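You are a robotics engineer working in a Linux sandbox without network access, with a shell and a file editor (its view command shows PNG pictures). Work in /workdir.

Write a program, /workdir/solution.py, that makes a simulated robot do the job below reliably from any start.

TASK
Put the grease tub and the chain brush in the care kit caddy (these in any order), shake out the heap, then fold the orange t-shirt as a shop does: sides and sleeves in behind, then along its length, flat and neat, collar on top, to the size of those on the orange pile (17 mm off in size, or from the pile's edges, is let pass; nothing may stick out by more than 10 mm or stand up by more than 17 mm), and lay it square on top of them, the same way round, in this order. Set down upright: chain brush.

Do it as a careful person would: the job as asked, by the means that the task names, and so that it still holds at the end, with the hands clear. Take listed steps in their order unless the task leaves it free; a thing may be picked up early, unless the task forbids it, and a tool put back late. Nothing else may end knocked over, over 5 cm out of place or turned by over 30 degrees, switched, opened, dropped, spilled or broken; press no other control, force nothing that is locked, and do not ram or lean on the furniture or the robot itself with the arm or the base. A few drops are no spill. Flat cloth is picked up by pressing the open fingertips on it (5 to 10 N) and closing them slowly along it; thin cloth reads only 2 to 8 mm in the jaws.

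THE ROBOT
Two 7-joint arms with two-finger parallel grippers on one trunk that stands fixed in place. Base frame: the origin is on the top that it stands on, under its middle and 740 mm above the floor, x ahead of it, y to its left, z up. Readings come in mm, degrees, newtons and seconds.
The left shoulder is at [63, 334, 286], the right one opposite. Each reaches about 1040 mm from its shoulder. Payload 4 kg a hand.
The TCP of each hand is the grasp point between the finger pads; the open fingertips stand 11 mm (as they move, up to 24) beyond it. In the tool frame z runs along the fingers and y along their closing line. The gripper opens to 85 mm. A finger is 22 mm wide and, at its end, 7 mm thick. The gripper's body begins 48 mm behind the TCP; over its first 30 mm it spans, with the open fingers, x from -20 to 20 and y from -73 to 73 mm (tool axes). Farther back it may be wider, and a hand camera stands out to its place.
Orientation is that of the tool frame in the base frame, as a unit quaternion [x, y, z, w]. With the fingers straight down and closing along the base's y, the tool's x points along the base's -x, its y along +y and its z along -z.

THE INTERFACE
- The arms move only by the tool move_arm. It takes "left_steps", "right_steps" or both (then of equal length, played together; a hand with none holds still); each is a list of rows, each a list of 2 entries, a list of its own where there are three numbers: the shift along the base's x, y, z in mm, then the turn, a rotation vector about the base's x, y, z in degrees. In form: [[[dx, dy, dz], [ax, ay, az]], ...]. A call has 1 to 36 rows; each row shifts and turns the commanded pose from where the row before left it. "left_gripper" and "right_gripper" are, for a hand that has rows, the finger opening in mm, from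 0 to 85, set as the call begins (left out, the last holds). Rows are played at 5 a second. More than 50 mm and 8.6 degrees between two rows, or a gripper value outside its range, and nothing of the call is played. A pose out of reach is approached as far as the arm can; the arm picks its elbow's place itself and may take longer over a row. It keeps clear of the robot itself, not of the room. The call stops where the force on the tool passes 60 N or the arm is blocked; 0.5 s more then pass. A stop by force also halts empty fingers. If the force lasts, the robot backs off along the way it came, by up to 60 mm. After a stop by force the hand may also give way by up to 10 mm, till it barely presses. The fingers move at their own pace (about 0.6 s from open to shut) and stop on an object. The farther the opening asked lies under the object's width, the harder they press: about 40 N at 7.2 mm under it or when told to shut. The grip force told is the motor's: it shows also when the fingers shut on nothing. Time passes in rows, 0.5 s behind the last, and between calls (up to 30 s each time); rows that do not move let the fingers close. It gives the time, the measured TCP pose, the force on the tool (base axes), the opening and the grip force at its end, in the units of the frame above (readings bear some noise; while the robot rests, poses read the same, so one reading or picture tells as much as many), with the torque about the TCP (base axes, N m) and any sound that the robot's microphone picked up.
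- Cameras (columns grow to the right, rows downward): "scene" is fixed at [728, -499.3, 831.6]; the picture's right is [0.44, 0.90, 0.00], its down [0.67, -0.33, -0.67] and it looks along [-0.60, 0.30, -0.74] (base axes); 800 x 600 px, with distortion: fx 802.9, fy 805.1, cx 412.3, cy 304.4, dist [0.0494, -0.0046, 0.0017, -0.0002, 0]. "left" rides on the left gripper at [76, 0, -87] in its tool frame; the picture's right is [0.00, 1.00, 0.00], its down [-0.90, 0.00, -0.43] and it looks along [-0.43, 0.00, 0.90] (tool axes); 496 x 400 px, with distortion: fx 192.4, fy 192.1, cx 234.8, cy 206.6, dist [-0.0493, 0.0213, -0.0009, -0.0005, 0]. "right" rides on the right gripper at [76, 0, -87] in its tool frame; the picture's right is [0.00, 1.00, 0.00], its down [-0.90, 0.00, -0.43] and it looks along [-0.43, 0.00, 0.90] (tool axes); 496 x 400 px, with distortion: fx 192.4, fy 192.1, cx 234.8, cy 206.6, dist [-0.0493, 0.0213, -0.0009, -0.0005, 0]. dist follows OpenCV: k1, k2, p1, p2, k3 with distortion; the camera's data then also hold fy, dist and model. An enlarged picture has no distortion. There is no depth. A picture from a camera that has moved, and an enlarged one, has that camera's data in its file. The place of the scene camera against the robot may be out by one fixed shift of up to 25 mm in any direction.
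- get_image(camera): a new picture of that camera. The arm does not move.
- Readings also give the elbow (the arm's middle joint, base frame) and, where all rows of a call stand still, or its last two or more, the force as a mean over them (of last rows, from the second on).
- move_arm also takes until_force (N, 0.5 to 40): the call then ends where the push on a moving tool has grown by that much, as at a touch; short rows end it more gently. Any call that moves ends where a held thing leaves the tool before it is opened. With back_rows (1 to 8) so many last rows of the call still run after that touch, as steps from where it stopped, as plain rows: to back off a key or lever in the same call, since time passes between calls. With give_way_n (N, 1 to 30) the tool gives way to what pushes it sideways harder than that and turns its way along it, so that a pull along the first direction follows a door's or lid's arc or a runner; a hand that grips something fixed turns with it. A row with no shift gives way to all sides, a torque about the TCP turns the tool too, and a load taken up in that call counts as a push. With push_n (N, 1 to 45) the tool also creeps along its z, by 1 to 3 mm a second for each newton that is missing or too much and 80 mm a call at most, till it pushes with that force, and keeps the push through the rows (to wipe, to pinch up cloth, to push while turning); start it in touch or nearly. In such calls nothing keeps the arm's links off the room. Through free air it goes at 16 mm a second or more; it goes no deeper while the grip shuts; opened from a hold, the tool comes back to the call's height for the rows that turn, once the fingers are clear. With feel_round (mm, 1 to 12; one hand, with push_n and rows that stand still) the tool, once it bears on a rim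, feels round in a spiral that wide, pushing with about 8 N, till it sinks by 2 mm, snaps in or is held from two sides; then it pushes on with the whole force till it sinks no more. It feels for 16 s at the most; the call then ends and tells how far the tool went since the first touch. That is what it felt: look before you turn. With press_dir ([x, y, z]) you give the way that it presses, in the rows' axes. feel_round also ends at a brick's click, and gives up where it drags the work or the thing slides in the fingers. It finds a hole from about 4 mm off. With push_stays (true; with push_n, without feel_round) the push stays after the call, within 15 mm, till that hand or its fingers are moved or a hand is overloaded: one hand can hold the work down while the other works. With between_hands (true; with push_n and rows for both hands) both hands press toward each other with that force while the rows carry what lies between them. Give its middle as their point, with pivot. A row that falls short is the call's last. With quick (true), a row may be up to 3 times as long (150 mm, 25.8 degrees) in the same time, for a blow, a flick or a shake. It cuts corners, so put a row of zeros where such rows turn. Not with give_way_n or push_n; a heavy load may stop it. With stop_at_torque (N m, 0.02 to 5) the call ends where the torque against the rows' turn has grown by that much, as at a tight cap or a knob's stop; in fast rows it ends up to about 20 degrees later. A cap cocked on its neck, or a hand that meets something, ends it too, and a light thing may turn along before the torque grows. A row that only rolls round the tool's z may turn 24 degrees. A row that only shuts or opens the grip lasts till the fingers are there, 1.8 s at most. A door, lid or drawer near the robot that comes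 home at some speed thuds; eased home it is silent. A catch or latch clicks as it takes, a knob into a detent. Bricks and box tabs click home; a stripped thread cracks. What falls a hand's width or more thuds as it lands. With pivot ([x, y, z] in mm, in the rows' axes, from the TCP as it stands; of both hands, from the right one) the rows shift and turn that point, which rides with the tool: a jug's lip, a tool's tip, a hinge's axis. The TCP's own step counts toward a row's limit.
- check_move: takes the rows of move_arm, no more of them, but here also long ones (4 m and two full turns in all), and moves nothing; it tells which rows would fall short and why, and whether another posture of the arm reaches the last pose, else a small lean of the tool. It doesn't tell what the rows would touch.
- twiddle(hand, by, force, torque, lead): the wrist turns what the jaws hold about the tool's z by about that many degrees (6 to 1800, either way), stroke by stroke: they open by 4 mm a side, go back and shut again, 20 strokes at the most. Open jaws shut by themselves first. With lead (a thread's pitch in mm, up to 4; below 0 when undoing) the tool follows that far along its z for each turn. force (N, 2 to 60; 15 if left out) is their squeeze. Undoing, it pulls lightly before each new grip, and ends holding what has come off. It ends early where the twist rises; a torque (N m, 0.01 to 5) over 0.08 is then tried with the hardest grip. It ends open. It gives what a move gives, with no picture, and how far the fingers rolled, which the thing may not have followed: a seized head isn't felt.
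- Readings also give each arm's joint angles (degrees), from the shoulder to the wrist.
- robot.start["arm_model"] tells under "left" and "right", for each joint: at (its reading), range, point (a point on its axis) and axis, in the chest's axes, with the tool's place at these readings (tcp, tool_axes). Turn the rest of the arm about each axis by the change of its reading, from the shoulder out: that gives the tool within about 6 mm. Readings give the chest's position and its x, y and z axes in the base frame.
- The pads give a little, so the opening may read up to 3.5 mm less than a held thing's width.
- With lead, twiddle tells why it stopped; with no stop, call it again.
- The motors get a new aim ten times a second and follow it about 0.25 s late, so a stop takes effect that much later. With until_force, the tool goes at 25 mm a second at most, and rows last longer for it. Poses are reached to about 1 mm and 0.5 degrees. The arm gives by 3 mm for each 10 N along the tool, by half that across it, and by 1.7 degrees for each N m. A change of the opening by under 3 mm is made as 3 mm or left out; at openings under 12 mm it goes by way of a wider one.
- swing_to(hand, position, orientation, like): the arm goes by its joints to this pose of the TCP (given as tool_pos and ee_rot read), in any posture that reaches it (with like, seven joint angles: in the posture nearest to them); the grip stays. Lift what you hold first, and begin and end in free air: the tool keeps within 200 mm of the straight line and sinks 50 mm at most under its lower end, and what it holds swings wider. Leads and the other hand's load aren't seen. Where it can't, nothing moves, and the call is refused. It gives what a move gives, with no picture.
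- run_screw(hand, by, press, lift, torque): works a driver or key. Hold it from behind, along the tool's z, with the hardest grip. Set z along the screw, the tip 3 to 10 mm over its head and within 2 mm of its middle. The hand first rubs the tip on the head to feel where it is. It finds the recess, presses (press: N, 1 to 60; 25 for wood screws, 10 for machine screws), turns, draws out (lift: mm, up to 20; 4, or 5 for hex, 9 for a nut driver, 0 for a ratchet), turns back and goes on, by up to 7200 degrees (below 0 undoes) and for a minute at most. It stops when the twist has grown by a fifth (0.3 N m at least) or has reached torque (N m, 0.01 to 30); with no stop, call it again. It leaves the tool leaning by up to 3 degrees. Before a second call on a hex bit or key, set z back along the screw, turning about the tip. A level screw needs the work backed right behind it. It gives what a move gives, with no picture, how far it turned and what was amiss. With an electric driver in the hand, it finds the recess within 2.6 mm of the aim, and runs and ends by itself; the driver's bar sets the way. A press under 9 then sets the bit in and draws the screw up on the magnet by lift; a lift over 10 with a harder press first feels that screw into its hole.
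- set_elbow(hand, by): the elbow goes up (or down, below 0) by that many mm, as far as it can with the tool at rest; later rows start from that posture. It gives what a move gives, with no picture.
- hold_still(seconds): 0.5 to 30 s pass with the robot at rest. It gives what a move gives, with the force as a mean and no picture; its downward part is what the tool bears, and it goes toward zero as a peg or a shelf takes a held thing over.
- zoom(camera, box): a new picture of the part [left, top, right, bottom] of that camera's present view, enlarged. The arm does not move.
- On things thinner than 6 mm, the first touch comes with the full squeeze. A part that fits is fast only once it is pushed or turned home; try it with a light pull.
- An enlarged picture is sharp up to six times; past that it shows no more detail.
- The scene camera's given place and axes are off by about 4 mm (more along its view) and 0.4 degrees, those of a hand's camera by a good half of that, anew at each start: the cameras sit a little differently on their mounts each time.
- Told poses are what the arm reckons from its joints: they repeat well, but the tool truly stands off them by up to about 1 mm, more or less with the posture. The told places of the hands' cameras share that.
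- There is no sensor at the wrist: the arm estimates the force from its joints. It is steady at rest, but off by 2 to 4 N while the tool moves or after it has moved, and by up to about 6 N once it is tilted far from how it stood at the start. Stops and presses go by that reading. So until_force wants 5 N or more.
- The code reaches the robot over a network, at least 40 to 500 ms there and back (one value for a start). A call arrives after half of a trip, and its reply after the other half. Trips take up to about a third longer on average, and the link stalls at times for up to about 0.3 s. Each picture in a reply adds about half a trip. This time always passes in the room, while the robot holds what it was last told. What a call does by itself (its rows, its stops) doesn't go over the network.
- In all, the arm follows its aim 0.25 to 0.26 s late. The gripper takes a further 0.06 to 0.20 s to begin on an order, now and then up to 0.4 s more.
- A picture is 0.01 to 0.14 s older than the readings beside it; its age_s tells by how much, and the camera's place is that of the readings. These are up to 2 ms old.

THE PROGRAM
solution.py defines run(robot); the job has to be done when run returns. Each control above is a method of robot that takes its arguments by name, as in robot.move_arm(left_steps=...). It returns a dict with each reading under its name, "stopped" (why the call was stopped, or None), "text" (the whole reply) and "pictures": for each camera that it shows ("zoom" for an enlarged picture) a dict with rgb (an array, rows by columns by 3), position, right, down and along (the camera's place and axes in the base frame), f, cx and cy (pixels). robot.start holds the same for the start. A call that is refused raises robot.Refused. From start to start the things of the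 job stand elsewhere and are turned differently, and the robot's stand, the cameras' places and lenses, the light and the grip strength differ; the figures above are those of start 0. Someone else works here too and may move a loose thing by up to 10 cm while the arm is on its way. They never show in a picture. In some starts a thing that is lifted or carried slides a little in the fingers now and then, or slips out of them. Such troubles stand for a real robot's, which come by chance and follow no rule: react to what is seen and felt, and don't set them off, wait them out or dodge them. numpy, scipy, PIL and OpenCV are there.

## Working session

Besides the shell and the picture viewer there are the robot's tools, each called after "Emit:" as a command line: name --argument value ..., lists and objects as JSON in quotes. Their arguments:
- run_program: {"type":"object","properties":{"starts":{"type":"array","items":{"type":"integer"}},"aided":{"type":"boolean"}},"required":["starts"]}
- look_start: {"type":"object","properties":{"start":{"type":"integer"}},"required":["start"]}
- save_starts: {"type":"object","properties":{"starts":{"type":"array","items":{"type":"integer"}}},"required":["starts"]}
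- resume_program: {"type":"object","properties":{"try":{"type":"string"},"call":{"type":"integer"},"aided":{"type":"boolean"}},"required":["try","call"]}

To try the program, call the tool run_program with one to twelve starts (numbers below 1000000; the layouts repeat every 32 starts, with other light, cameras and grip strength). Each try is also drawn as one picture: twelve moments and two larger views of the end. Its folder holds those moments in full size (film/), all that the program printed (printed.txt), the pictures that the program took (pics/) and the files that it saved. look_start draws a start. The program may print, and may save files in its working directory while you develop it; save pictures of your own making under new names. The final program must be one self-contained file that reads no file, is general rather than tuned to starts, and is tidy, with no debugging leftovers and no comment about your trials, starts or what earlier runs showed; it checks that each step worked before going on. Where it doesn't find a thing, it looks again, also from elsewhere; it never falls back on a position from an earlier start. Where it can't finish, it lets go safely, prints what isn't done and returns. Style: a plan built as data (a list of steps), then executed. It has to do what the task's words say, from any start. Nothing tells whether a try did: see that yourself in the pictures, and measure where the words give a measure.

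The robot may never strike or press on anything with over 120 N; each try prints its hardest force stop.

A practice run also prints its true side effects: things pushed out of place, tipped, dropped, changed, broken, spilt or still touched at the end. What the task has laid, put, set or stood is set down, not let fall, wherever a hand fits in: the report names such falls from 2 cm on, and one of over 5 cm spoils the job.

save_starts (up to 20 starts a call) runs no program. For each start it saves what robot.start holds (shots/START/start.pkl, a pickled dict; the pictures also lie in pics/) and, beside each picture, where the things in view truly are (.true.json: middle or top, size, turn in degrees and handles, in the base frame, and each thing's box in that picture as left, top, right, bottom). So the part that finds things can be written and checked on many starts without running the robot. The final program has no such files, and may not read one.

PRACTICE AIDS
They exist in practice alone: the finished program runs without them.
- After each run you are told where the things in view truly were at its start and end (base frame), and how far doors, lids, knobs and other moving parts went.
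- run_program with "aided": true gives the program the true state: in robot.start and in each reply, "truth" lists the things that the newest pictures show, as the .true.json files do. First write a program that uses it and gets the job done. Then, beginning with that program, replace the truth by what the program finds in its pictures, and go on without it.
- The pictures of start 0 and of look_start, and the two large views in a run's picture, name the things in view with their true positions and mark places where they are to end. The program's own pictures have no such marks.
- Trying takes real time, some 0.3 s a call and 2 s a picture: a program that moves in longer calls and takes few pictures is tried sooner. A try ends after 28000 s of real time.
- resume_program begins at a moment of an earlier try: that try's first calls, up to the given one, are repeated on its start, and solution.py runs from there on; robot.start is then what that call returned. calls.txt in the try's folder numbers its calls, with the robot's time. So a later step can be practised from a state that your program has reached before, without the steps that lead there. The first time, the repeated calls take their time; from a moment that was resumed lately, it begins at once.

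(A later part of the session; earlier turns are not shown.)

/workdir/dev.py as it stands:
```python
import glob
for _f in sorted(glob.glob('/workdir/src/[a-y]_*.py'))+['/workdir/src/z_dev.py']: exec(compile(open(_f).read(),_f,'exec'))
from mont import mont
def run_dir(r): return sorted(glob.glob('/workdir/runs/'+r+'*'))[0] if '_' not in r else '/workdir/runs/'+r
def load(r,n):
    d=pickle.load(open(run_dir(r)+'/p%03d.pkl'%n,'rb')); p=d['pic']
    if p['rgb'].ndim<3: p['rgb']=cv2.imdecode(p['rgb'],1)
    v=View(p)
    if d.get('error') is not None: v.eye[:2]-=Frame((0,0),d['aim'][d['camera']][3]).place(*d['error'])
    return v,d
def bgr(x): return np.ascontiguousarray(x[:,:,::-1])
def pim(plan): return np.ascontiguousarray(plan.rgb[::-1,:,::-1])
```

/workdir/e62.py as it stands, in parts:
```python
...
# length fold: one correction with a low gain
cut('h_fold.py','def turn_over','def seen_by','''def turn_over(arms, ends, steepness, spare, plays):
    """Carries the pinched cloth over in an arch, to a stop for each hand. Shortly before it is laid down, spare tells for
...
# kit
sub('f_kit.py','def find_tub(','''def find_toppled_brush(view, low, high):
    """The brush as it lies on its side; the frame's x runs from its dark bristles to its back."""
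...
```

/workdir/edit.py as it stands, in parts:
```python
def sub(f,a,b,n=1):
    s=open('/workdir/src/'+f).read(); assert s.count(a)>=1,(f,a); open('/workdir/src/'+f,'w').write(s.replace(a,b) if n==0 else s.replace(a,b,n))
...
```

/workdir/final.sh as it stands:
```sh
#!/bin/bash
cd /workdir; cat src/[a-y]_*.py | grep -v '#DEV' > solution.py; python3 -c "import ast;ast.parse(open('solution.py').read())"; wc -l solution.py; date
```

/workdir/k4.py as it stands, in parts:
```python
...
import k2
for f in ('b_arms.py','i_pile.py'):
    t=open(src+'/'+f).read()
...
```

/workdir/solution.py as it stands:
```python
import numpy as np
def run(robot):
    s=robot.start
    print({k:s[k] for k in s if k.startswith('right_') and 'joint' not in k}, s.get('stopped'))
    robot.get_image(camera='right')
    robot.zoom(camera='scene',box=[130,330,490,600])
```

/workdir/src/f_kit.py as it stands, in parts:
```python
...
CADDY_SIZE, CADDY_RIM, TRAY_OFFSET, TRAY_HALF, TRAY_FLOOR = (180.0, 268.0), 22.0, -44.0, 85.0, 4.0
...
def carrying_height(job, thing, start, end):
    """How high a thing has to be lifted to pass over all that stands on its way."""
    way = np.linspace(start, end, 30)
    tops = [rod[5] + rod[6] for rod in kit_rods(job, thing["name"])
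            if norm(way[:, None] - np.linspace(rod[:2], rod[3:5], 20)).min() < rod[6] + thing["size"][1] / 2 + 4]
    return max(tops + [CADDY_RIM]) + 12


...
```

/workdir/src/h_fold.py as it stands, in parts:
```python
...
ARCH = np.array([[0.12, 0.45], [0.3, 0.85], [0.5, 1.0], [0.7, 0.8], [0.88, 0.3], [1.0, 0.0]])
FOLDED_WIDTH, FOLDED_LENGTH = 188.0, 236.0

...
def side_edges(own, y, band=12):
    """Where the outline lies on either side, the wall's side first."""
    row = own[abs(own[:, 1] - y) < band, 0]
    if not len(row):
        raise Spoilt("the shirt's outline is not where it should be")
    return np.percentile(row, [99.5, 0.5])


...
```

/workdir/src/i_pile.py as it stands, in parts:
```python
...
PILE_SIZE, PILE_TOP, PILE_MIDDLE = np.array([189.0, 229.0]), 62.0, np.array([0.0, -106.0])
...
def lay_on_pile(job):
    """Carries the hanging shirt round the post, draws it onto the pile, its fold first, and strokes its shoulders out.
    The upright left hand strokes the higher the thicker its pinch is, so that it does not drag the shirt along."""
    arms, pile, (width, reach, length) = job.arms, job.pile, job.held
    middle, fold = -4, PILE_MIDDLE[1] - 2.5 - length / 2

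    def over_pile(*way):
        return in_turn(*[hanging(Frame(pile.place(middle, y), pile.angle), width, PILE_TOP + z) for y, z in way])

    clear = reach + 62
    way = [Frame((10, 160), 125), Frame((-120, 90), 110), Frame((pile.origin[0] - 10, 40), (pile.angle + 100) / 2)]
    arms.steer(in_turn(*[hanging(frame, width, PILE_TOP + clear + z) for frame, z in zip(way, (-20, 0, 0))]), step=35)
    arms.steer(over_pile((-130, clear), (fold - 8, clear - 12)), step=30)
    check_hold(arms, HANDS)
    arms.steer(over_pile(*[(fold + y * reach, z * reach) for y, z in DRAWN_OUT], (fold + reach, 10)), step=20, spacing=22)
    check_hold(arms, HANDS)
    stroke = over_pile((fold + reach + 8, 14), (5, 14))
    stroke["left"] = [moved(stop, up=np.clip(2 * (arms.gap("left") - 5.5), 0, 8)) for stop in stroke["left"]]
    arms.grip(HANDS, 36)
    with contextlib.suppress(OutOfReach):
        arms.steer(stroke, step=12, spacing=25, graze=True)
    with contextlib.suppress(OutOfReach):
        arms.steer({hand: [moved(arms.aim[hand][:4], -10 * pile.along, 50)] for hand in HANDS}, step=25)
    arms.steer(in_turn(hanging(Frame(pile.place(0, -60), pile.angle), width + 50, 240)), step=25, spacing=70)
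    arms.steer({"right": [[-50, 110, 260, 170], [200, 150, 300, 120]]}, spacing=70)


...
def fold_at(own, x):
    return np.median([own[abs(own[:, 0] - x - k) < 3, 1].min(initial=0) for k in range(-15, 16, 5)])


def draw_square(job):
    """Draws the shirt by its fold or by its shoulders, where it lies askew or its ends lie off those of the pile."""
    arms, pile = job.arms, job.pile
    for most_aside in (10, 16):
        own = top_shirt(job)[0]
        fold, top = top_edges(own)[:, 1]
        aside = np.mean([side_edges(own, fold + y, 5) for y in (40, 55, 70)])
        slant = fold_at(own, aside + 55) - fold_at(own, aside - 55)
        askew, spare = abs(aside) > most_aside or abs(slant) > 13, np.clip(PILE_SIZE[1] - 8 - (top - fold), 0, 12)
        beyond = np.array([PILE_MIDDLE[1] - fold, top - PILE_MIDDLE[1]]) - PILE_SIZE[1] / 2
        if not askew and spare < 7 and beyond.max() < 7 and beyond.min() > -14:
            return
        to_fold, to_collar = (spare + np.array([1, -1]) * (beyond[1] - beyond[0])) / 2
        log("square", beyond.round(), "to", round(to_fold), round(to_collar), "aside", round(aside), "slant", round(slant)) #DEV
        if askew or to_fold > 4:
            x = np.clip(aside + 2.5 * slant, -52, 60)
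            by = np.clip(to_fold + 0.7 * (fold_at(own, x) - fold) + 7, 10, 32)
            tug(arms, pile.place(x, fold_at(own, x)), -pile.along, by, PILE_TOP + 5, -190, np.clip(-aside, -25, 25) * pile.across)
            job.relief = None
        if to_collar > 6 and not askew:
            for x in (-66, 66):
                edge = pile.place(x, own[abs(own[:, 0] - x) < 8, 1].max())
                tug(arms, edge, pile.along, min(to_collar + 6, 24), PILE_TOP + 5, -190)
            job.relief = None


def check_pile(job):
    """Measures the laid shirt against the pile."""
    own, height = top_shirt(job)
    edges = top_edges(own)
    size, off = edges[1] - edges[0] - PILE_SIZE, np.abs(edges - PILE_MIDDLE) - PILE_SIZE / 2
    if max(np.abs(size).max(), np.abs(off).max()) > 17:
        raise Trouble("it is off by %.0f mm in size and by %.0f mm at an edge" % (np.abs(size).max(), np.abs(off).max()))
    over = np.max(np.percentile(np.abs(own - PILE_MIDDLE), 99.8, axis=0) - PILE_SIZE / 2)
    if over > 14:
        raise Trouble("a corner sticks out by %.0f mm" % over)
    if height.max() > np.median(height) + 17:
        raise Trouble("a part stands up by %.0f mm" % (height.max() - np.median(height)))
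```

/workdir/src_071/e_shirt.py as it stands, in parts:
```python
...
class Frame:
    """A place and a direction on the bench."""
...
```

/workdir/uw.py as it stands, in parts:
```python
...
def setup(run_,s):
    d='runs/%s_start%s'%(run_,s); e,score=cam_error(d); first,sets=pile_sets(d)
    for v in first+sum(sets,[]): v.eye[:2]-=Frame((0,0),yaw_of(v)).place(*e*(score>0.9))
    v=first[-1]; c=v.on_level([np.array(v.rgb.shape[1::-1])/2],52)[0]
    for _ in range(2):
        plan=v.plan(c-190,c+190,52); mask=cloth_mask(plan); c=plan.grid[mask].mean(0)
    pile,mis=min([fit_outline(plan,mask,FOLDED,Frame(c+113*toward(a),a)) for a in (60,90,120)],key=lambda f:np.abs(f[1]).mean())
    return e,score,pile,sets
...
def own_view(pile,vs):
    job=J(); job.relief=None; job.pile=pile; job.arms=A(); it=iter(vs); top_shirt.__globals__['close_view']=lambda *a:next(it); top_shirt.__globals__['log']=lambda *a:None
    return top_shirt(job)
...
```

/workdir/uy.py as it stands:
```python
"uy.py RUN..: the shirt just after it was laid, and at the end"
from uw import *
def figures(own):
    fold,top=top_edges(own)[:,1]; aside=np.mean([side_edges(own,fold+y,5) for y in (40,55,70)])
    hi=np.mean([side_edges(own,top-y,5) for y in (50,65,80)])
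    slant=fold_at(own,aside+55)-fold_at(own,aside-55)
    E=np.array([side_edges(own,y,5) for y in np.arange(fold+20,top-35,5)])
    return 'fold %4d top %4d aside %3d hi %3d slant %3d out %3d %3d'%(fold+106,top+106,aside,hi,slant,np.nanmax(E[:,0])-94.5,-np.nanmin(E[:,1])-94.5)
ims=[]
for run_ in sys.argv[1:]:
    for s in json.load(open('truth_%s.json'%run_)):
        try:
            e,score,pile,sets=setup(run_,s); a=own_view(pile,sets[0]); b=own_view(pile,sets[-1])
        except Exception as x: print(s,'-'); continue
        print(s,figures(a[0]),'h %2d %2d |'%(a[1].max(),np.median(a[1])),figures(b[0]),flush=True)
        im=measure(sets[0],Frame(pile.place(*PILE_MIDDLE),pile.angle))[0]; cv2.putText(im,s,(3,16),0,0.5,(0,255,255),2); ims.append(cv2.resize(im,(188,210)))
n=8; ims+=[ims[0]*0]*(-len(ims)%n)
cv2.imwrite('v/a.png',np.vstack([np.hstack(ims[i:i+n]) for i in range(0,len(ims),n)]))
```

Emit:
resume_program --try "072_start137" --call 41

```text
start 137: the program ran to its end; ended at 82 s after 2 calls; force stops 0; side effects: care caddy was pushed out of place; care brush is still touched; picture: runs/073_start137/film.png
truly, at the start (base frame, mm): grease tub middle [285.0, -294.0, 19.0], turned -27.0 degrees; care kit caddy top [304.0, -471.0, 4.0], turned -45.0 degrees; chain brush middle [216.0, -347.0, 18.0], turned -57.0 degrees; orange t-shirt middle [384.0, -10.0, 22.0], its own corners (two of the hem, then the upper outer ends) [[329.0, -1.0, 3.0], [391.0, -8.0, 2.0], [376.0, -80.0, 1.0], [412.0, 110.0, 2.0]], the middle of its top edge [442.0, -7.0, 2.0], 22% lying open; care kit caddy middle [334.0, -441.0, 11.0], turned -45.0 degrees; oil bottle middle [320.0, -250.0, 44.0], turned -45.0 degrees; wash bottle middle [364.0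, -206.0, 49.0], turned -45.0 degrees; bottle cap middle [177.0, -392.0, 10.0], turned -45.0 degrees; yellow polishing cloth middle [517.0, -226.0, 16.0], its own corners [[541.0, -240.0, 1.0], [475.0, -301.0, 1.0], [583.0, -285.0, 48.0], [618.0, -148.0, 1.0]], 27% lying open; bottle cap middle [144.0, -426.0, 10.0], turned -45.0 degrees
truly, at the end (base frame, mm): grease tub middle [406.0, -509.0, 23.0], turned -13.0 degrees; care kit caddy top [359.0, -530.0, 4.0], turned -30.0 degrees; chain brush middle [269.0, -470.0, 45.0], turned -58.0 degrees; orange t-shirt middle [384.0, -10.0, 22.0], its own corners (two of the hem, then the upper outer ends) [[329.0, -1.0, 3.0], [391.0, -8.0, 2.0], [376.0, -80.0, 1.0], [412.0, 110.0, 2.0]], the middle of its top edge [442.0, -7.0, 2.0], 22% lying open; care kit caddy middle [381.0, -492.0, 11.0], turned -30.0 degrees; bottle cap middle [177.0, -392.0, 10.0], turned -45.0 degrees; bottle cap middle [144.0, -426.0, 10.0], turned -45.0 degrees; oil bottle middle [320.0, -250.0, 44.0], turned -45.0 degrees; wash bottle middle [364.0, -206.0, 49.0], turned -45.0 degrees; yellow polishing cloth middle [517.0, -226.0, 16.0], its own corners [[541.0, -240.0, 1.0], [475.0, -301.0, 1.0], [583.0, -285.0, 48.0], [618.0, -148.0, 1.0]], 27% lying open; folded orange t-shirt middle [-222.0, 226.0, 52.0], turned -61.0 degrees; folded orange t-shirt middle [-210.0, 226.0, 31.0], turned -60.0 degrees
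{'right_tool_pos': [276.3, -466.1, 68.3], 'right_ee_rot': [0.938, 0.277, -0.204, 0.047], 'right_force': [-1.2, 4.1, -1.9], 'right_torque': [-0.08, 0.35, 0.24], 'right_finger_gap': 20.1, 'right_grip_force': 25.0, 'right_elbow': [280.0, -361.2, 643.1]} None
```

```bash
cd /workdir; ./final.sh >/dev/null; ls runs/073_start137/pics; python3 - <<'EOF'
import cv2,glob,numpy as np
fs=sorted(glob.glob('runs/073_start137/pics/*_right.png'))[-1:]+sorted(glob.glob('runs/073_start137/pics/*_zoom.png'))[-1:]+['runs/072_start137/pics/047_right.png']
ims=[cv2.imread(f) for f in fs]; ims=[cv2.resize(i,(int(i.shape[1]*450/i.shape[0]),450)) for i in ims]
cv2.imwrite('v/a.png',np.hstack(ims))
EOF
```

```text
053_right.json
053_right.png
054_zoom.json
054_zoom.png
```

View /workdir/v/a.png

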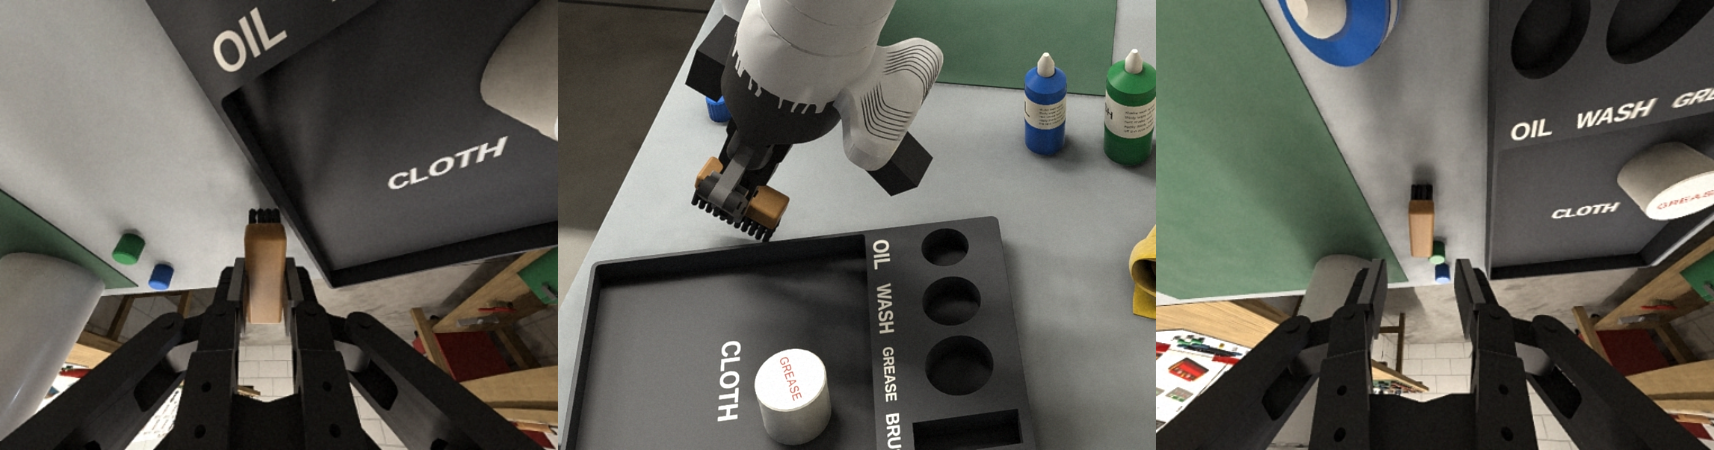

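```bash
cd /workdir; cat uv.py | head -50; python3 uy.py 072; cp v/a.png v/b.png; python3 uw.py 072 145 135 137 142| cut -c1-100
```

```text
"uv.py RUN [all]: the laid shirt against the true pile, from an unaided run's pictures; truth.txt holds the reported end places"
from dev import *
import sys,re,json
def views(d):
    out=[]
    for f in sorted(glob.glob(d+'/pics/*_zoom.png')):
        j=json.load(open(f[:-4]+'.json')); j['rgb']=cv2.imread(f)[...,::-1]; v=View(j); v.name=f[-12:-9]
        out.append(v)
    return out
def pile_sets(d):
    vs=views(d); i=[k for k,v in enumerate(vs) if v.eye[0]<-60][-1]
    vs=[v for v in vs if v.eye[0]<-60]
    first=1 if len(vs)%3==1 else len(vs)%3 or 3
    return vs[:first],[vs[k:k+3] for k in range(first,len(vs),3)]
def measure(vs,F):
    X,Y=np.meshgrid(np.arange(125,-125,-1.),np.arange(140,-140,-1.)); G=F.place(X,Y); H=relief(vs,G,np.arange(58,124,1.5)); Z=np.maximum(ndimage.gaussian_filter(H,3),70)
    px=vs[0].project(np.dstack([G,Z])).astype(np.float32); im=cv2.remap(cv2.GaussianBlur(vs[0].rgb,(0,0),0.4),px[...,0],px[...,1],cv2.INTER_LINEAR)
    col=ndimage.binary_fill_holes(closed(orange(im),9))
    m=blobs(opened(ndimage.binary_fill_holes(col&((H>73)|(Y>50)&(abs(X)<45)&(H>64))),4),100)[0]
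    xs=[np.nanmedian(f(np.where(m,X,np.nan)[60:220],1)) for f in (np.nanmin,np.nanmax)]; fold=np.nanmedian(np.nanmin(np.where(m,Y,np.nan)[:,65:185],0))
    inner=ndimage.distance_transform_edt(m)>9; Hs=ndimage.gaussian_filter(H,3)
    txt='x %4d..%3d (%4d..%3d) y %4d(%4d)..%3d len %d top %d med %d'%(*xs,X[m].min(),X[m].max(),fold,Y[m].min(),Y[m].max(),Y[m].max()-Y[m].min(),Hs[inner].max()-62,np.median(H[m])-62)
    im=bgr(im); im=np.clip(im*200./np.median(im[...,2][m]),0,255).astype(np.uint8)
    for c in cv2.findContours(m.astype(np.uint8),cv2.RETR_LIST,cv2.CHAIN_APPROX_NONE)[0]: im[c[::4,0,1],c[::4,0,0]]=(255,255,0)
    cv2.rectangle(im,(30,25),(219,254),(255,255,255),1)
    return im,txt
if __name__=='__main__':
    run_=sys.argv[1]; T=json.load(open('truth_%s.json'%run_)); ims=[]
    for s,(x,y,yaw,nx,ny) in T.items():
        if len(sys.argv)>2 and s not in sys.argv[2:]: continue
        F=Frame((BENCH.T@[x,y,0])[:2],135+yaw); sets=pile_sets('runs/%s_start%s'%(run_,s))[1]
        for k,vs in enumerate(sets if len(sys.argv)>2 else sets[-1:]):
            try: im,txt=measure(vs,F)
            except Exception as e: print(s,'no shirt'); continue
            print(s,vs[0].name,txt,'neck',F.own((BENCH.T@[nx,ny,0])[:2]).round(),'sets',len(sets)); cv2.putText(im,s+' '+vs[0].name,(3,16),0,0.5,(0,255,255),2); ims.append(im)
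    n=6; ims+=[ims[0]*0]*(-len(ims)%n)
    cv2.imwrite('v/a.png',np.vstack([np.hstack(ims[i:i+n]) for i in range(0,len(ims),n)]))
135 fold -116 top  102 aside  -3 hi   5 slant -10 out   4   8 h 52 28 | fold -116 top  109 aside  -3 hi   4 slant  -6 out   4   8
136 fold -109 top  101 aside  -4 hi   2 slant  -3 out   0   5 h 46 23 | fold -112 top  105 aside  -4 hi   0 slant  -4 out   0   5
137 fold -107 top  107 aside  -4 hi   0 slant  -4 out  -3   8 h 56 32 | fold -108 top  118 aside  -3 hi   0 slant  -6 out  -2   8
138 fold -109 top  104 aside  -1 hi  -1 slant  -2 out   0   3 h 43 25 | fold -111 top  113 aside   0 hi  -3 slant  -5 out   2   2
139 fold -116 top  105 aside   2 hi   0 slant  -2 out   0  -4 h 36 22 | fold -117 top  110 aside   3 hi  -1 slant   1 out   1  -4
140 fold -108 top  117 aside   0 hi   0 slant  -4 out   1   1 h 43 29 | fold -109 top  116 aside  -1 hi  -4 slant  -1 out   1   6
141 fold -107 top  108 aside   0 hi   0 slant  -2 out   2   0 h 52 37 | fold -112 top  116 aside   1 hi   0 slant  -2 out   4   0
142 fold -112 top  113 aside  -9 hi  -1 slant   0 out  -8   8 h 55 27 | fold -117 top  120 aside  -5 hi  -6 slant   6 out  -5   3
143 fold -112 top  101 aside   3 hi   3 slant  -4 out   3  -2 h 42 25 | fold -117 top  110 aside   4 hi   1 slant -10 out   5  -2
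144 fold -112 top  110 aside   3 hi   5 slant  -9 out   4  -4 h 46 24 | fold -113 top  115 aside   1 hi   4 slant  -6 out   4  -3
145 fold -120 top   93 aside  -8 hi   1 slant -12 out  -5  12 h 37 22 | fold -120 top  101 aside  -9 hi   1 slant  -7 out  -6  12
146 fold -119 top  109 aside   0 hi   0 slant   1 out  -1  -2 h 43 28 | fold -120 top  109 aside   1 hi   0 slant   1 out   0  -1
135 cam [ 1.  -0.2] 1.0 pile middle err [ 1.5 -4.9] -0.0 at [-258.  -54.]
    289 [[-93.0, -116.0], [98.0, 102.0]] h 53.0 29.0 [[-46, -60], [53, -52], [-47, -24], [-11, -20],
    314 [[-96.0, -117.0], [97.0, 103.0]] h 34.0 23.0 [] eye [-280.  -93.  408.] [-340.  -59.  409.] 
    328 [[-96.0, -116.0], [96.0, 109.0]] h 32.0 23.0 [] eye [-280.  -94.  408.] [-341.  -58.  409.] 
137 cam [-0.2  4.6] 1.0 pile middle err [ 0.4 -1.4] 0.8 at [-316.    8.]
    286 [[-94.0, -107.0], [89.0, 107.0]] h 56.0 32.0 [[-32, -49], [50, -42], [-7, -23], [-42, -14], 
    312 [[-94.0, -108.0], [90.0, 112.0]] h 33.0 27.0 [[65, -88], [-65, -80], [-27, 17]] eye [-333.  
    327 [[-95.0, -107.0], [90.0, 117.0]] h 33.0 27.0 [[63, -92], [67, -6]] eye [-333.  -22.  409.] [
    340 [[-96.0, -108.0], [91.0, 118.0]] h 32.0 26.0 [] eye [-334.  -22.  408.] [-394.   13.  408.] 
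142 cam [-1.5  0.3] 1.0 pile middle err [-1.6 -5.7] 0.4 at [-222.  -58.]
    265 [[-89.0, -112.0], [82.0, 113.0]] h 55.0 28.0 [[-42, -89], [-68, -64], [-18, -62], [14, -45],
    289 [[-97.0, -115.0], [83.0, 113.0]] h 32.0 25.0 [[-57, -31]] eye [-233.  -98.  409.] [-295.  -6
    303 [[-102.0, -110.0], [83.0, 133.0]] h 33.0 24.0 [[-63, -33]] eye [-234.  -99.  409.] [-294.  -
    321 [[-96.0, -118.0], [85.0, 120.0]] h 33.0 25.0 [[-56, -41]] eye [-235.  -99.  406.] [-294.  -6
    332 [[-96.0, -117.0], [85.0, 120.0]] h 32.0 24.0 [] eye [-234. -100.  408.] [-294.  -64.  409.] 
145 cam [ 2.  -0.3] 1.0 pile middle err [1.4 2.6] 0.4 at [-210.   11.]
    245 [[-94.0, -120.0], [87.0, 93.0]] h 37.0 22.0 [[-74, -96], [-64, -35], [-62, 57], [28, 87], [-
    270 [[-96.0, -121.0], [85.0, 93.0]] h 32.0 17.0 [[-63, 64]] eye [-229.  -20.  409.] [-283.    3.
    284 [[-97.0, -120.0], [87.0, 101.0]] h 33.0 19.0 [[-64, 72]] eye [-229.  -21.  409.] [-290.    7
    297 [[-97.0, -120.0], [86.0, 101.0]] h 29.0 19.0 [] eye [-230.  -20.  409.] [-294.    9.  403.] 
```

View /workdir/v/b.png

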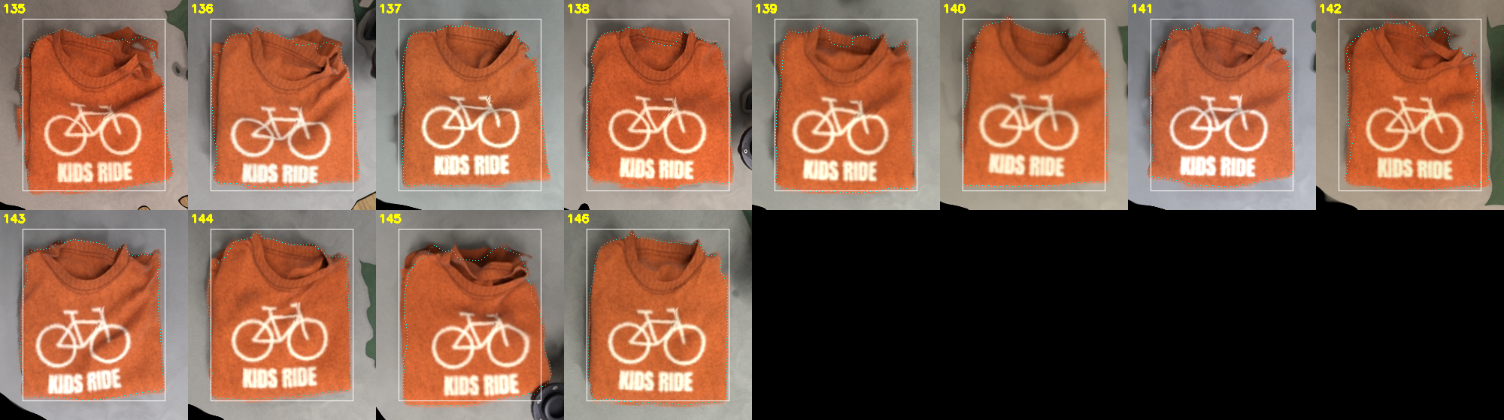

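```bash
cd /workdir; cp -r src src_072; python3 - <<'EOF'
from edit import *
sub('f_kit.py',"""    \"\"\"How high a thing has to be lifted to pass over all that stands on its way.\"\"\"""","""    \"\"\"How high a thing has to be lifted to pass over all that stands on its way, even if it sags in the fingers.\"\"\"""")
sub('f_kit.py',"return max(tops + [CADDY_RIM]) + 12","return max(tops + [CADDY_RIM]) + 24")
sub('i_pile.py',"middle, fold = -4, PILE_MIDDLE[1] - 2.5 - length / 2","middle, fold = -3, PILE_MIDDLE[1] - 1.5 - length / 2")
sub('h_fold.py',"FOLDED_WIDTH, FOLDED_LENGTH = 188.0, 236.0","FOLDED_WIDTH, FOLDED_LENGTH = 187.0, 236.0")
sub('i_pile.py',"""        aside = np.mean([side_edges(own, fold + y, 5) for y in (40, 55, 70)])
        slant = fold_at(own, aside + 55) - fold_at(own, aside - 55)
        askew, spare = abs(aside) > most_aside or abs(slant) > 13, np.clip(PILE_SIZE[1] - 8 - (top - fold), 0, 12)
""","""        sides = np.array([side_edges(own, fold + y, 5) for y in (40, 55, 70)])
        aside, over = sides.mean(), np.abs(sides).max() - PILE_SIZE[0] / 2
        slant = fold_at(own, aside + 55) - fold_at(own, aside - 55)
        askew = abs(aside) > most_aside or abs(slant) > 13 or (abs(aside) > 5 and over > most_aside - 1)
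        spare = np.clip(PILE_SIZE[1] - 8 - (top - fold), 0, 12)
""")
sub('i_pile.py',"    if over > 14:","    if over > 12:")
EOF
./final.sh; python3 unused.py; diff runs/072_start135/solution.py solution.py; python3 - <<'EOF'
import solution as S, numpy as np
from uw import *
for s in ('145','142','135'):
    e,score,pile,sets=setup('072',s)
    own,h=own_view(pile,sets[-1])
    class Job: pass
    job=Job(); job.arms=None; job.pile=pile; job.relief=(own,h)
    calls=[]
    S.tug=lambda arms,edge,out,by,level,yaw,aside=(0,0): calls.append((pile.own(edge).round(),round(float(by)),np.round(aside)))
    S.top_shirt=lambda job:(own,h)
    job.pile=S.Frame(pile.origin,pile.angle)
    S.draw_square(job)
    try: S.check_pile(job); r='ok'
    except S.Trouble as t: r=str(t)
    print(s,calls,r)
EOF
```

```text
1833 solution.py
unused run
long lines []
[]
1060c1060
<     """How high a thing has to be lifted to pass over all that stands on its way."""
---
>     """How high a thing has to be lifted to pass over all that stands on its way, even if it sags in the fingers."""
1064c1064
<     return max(tops + [CADDY_RIM]) + 12
---
>     return max(tops + [CADDY_RIM]) + 24
1317c1317
< FOLDED_WIDTH, FOLDED_LENGTH = 188.0, 236.0
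---
> FOLDED_WIDTH, FOLDED_LENGTH = 187.0, 236.0
1618c1618
<     middle, fold = -4, PILE_MIDDLE[1] - 2.5 - length / 2
---
>     middle, fold = -3, PILE_MIDDLE[1] - 1.5 - length / 2
1720c1720,1721
<         aside = np.mean([side_edges(own, fold + y, 5) for y in (40, 55, 70)])
---
>         sides = np.array([side_edges(own, fold + y, 5) for y in (40, 55, 70)])
>         aside, over = sides.mean(), np.abs(sides).max() - PILE_SIZE[0] / 2
1722c1723,1724
<         askew, spare = abs(aside) > most_aside or abs(slant) > 13, np.clip(PILE_SIZE[1] - 8 - (top - fold), 0, 12)
---
>         askew = abs(aside) > most_aside or abs(slant) > 13 or (abs(aside) > 5 and over > most_aside - 1)
>         spare = np.clip(PILE_SIZE[1] - 8 - (top - fold), 0, 12)
1747c1749
<     if over > 14:
---
>     if over > 12:
145 [(array([ -27., -224.]), 10, array([-9., -4.]))] ok
142 [] ok
135 [] ok
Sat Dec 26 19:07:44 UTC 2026
```

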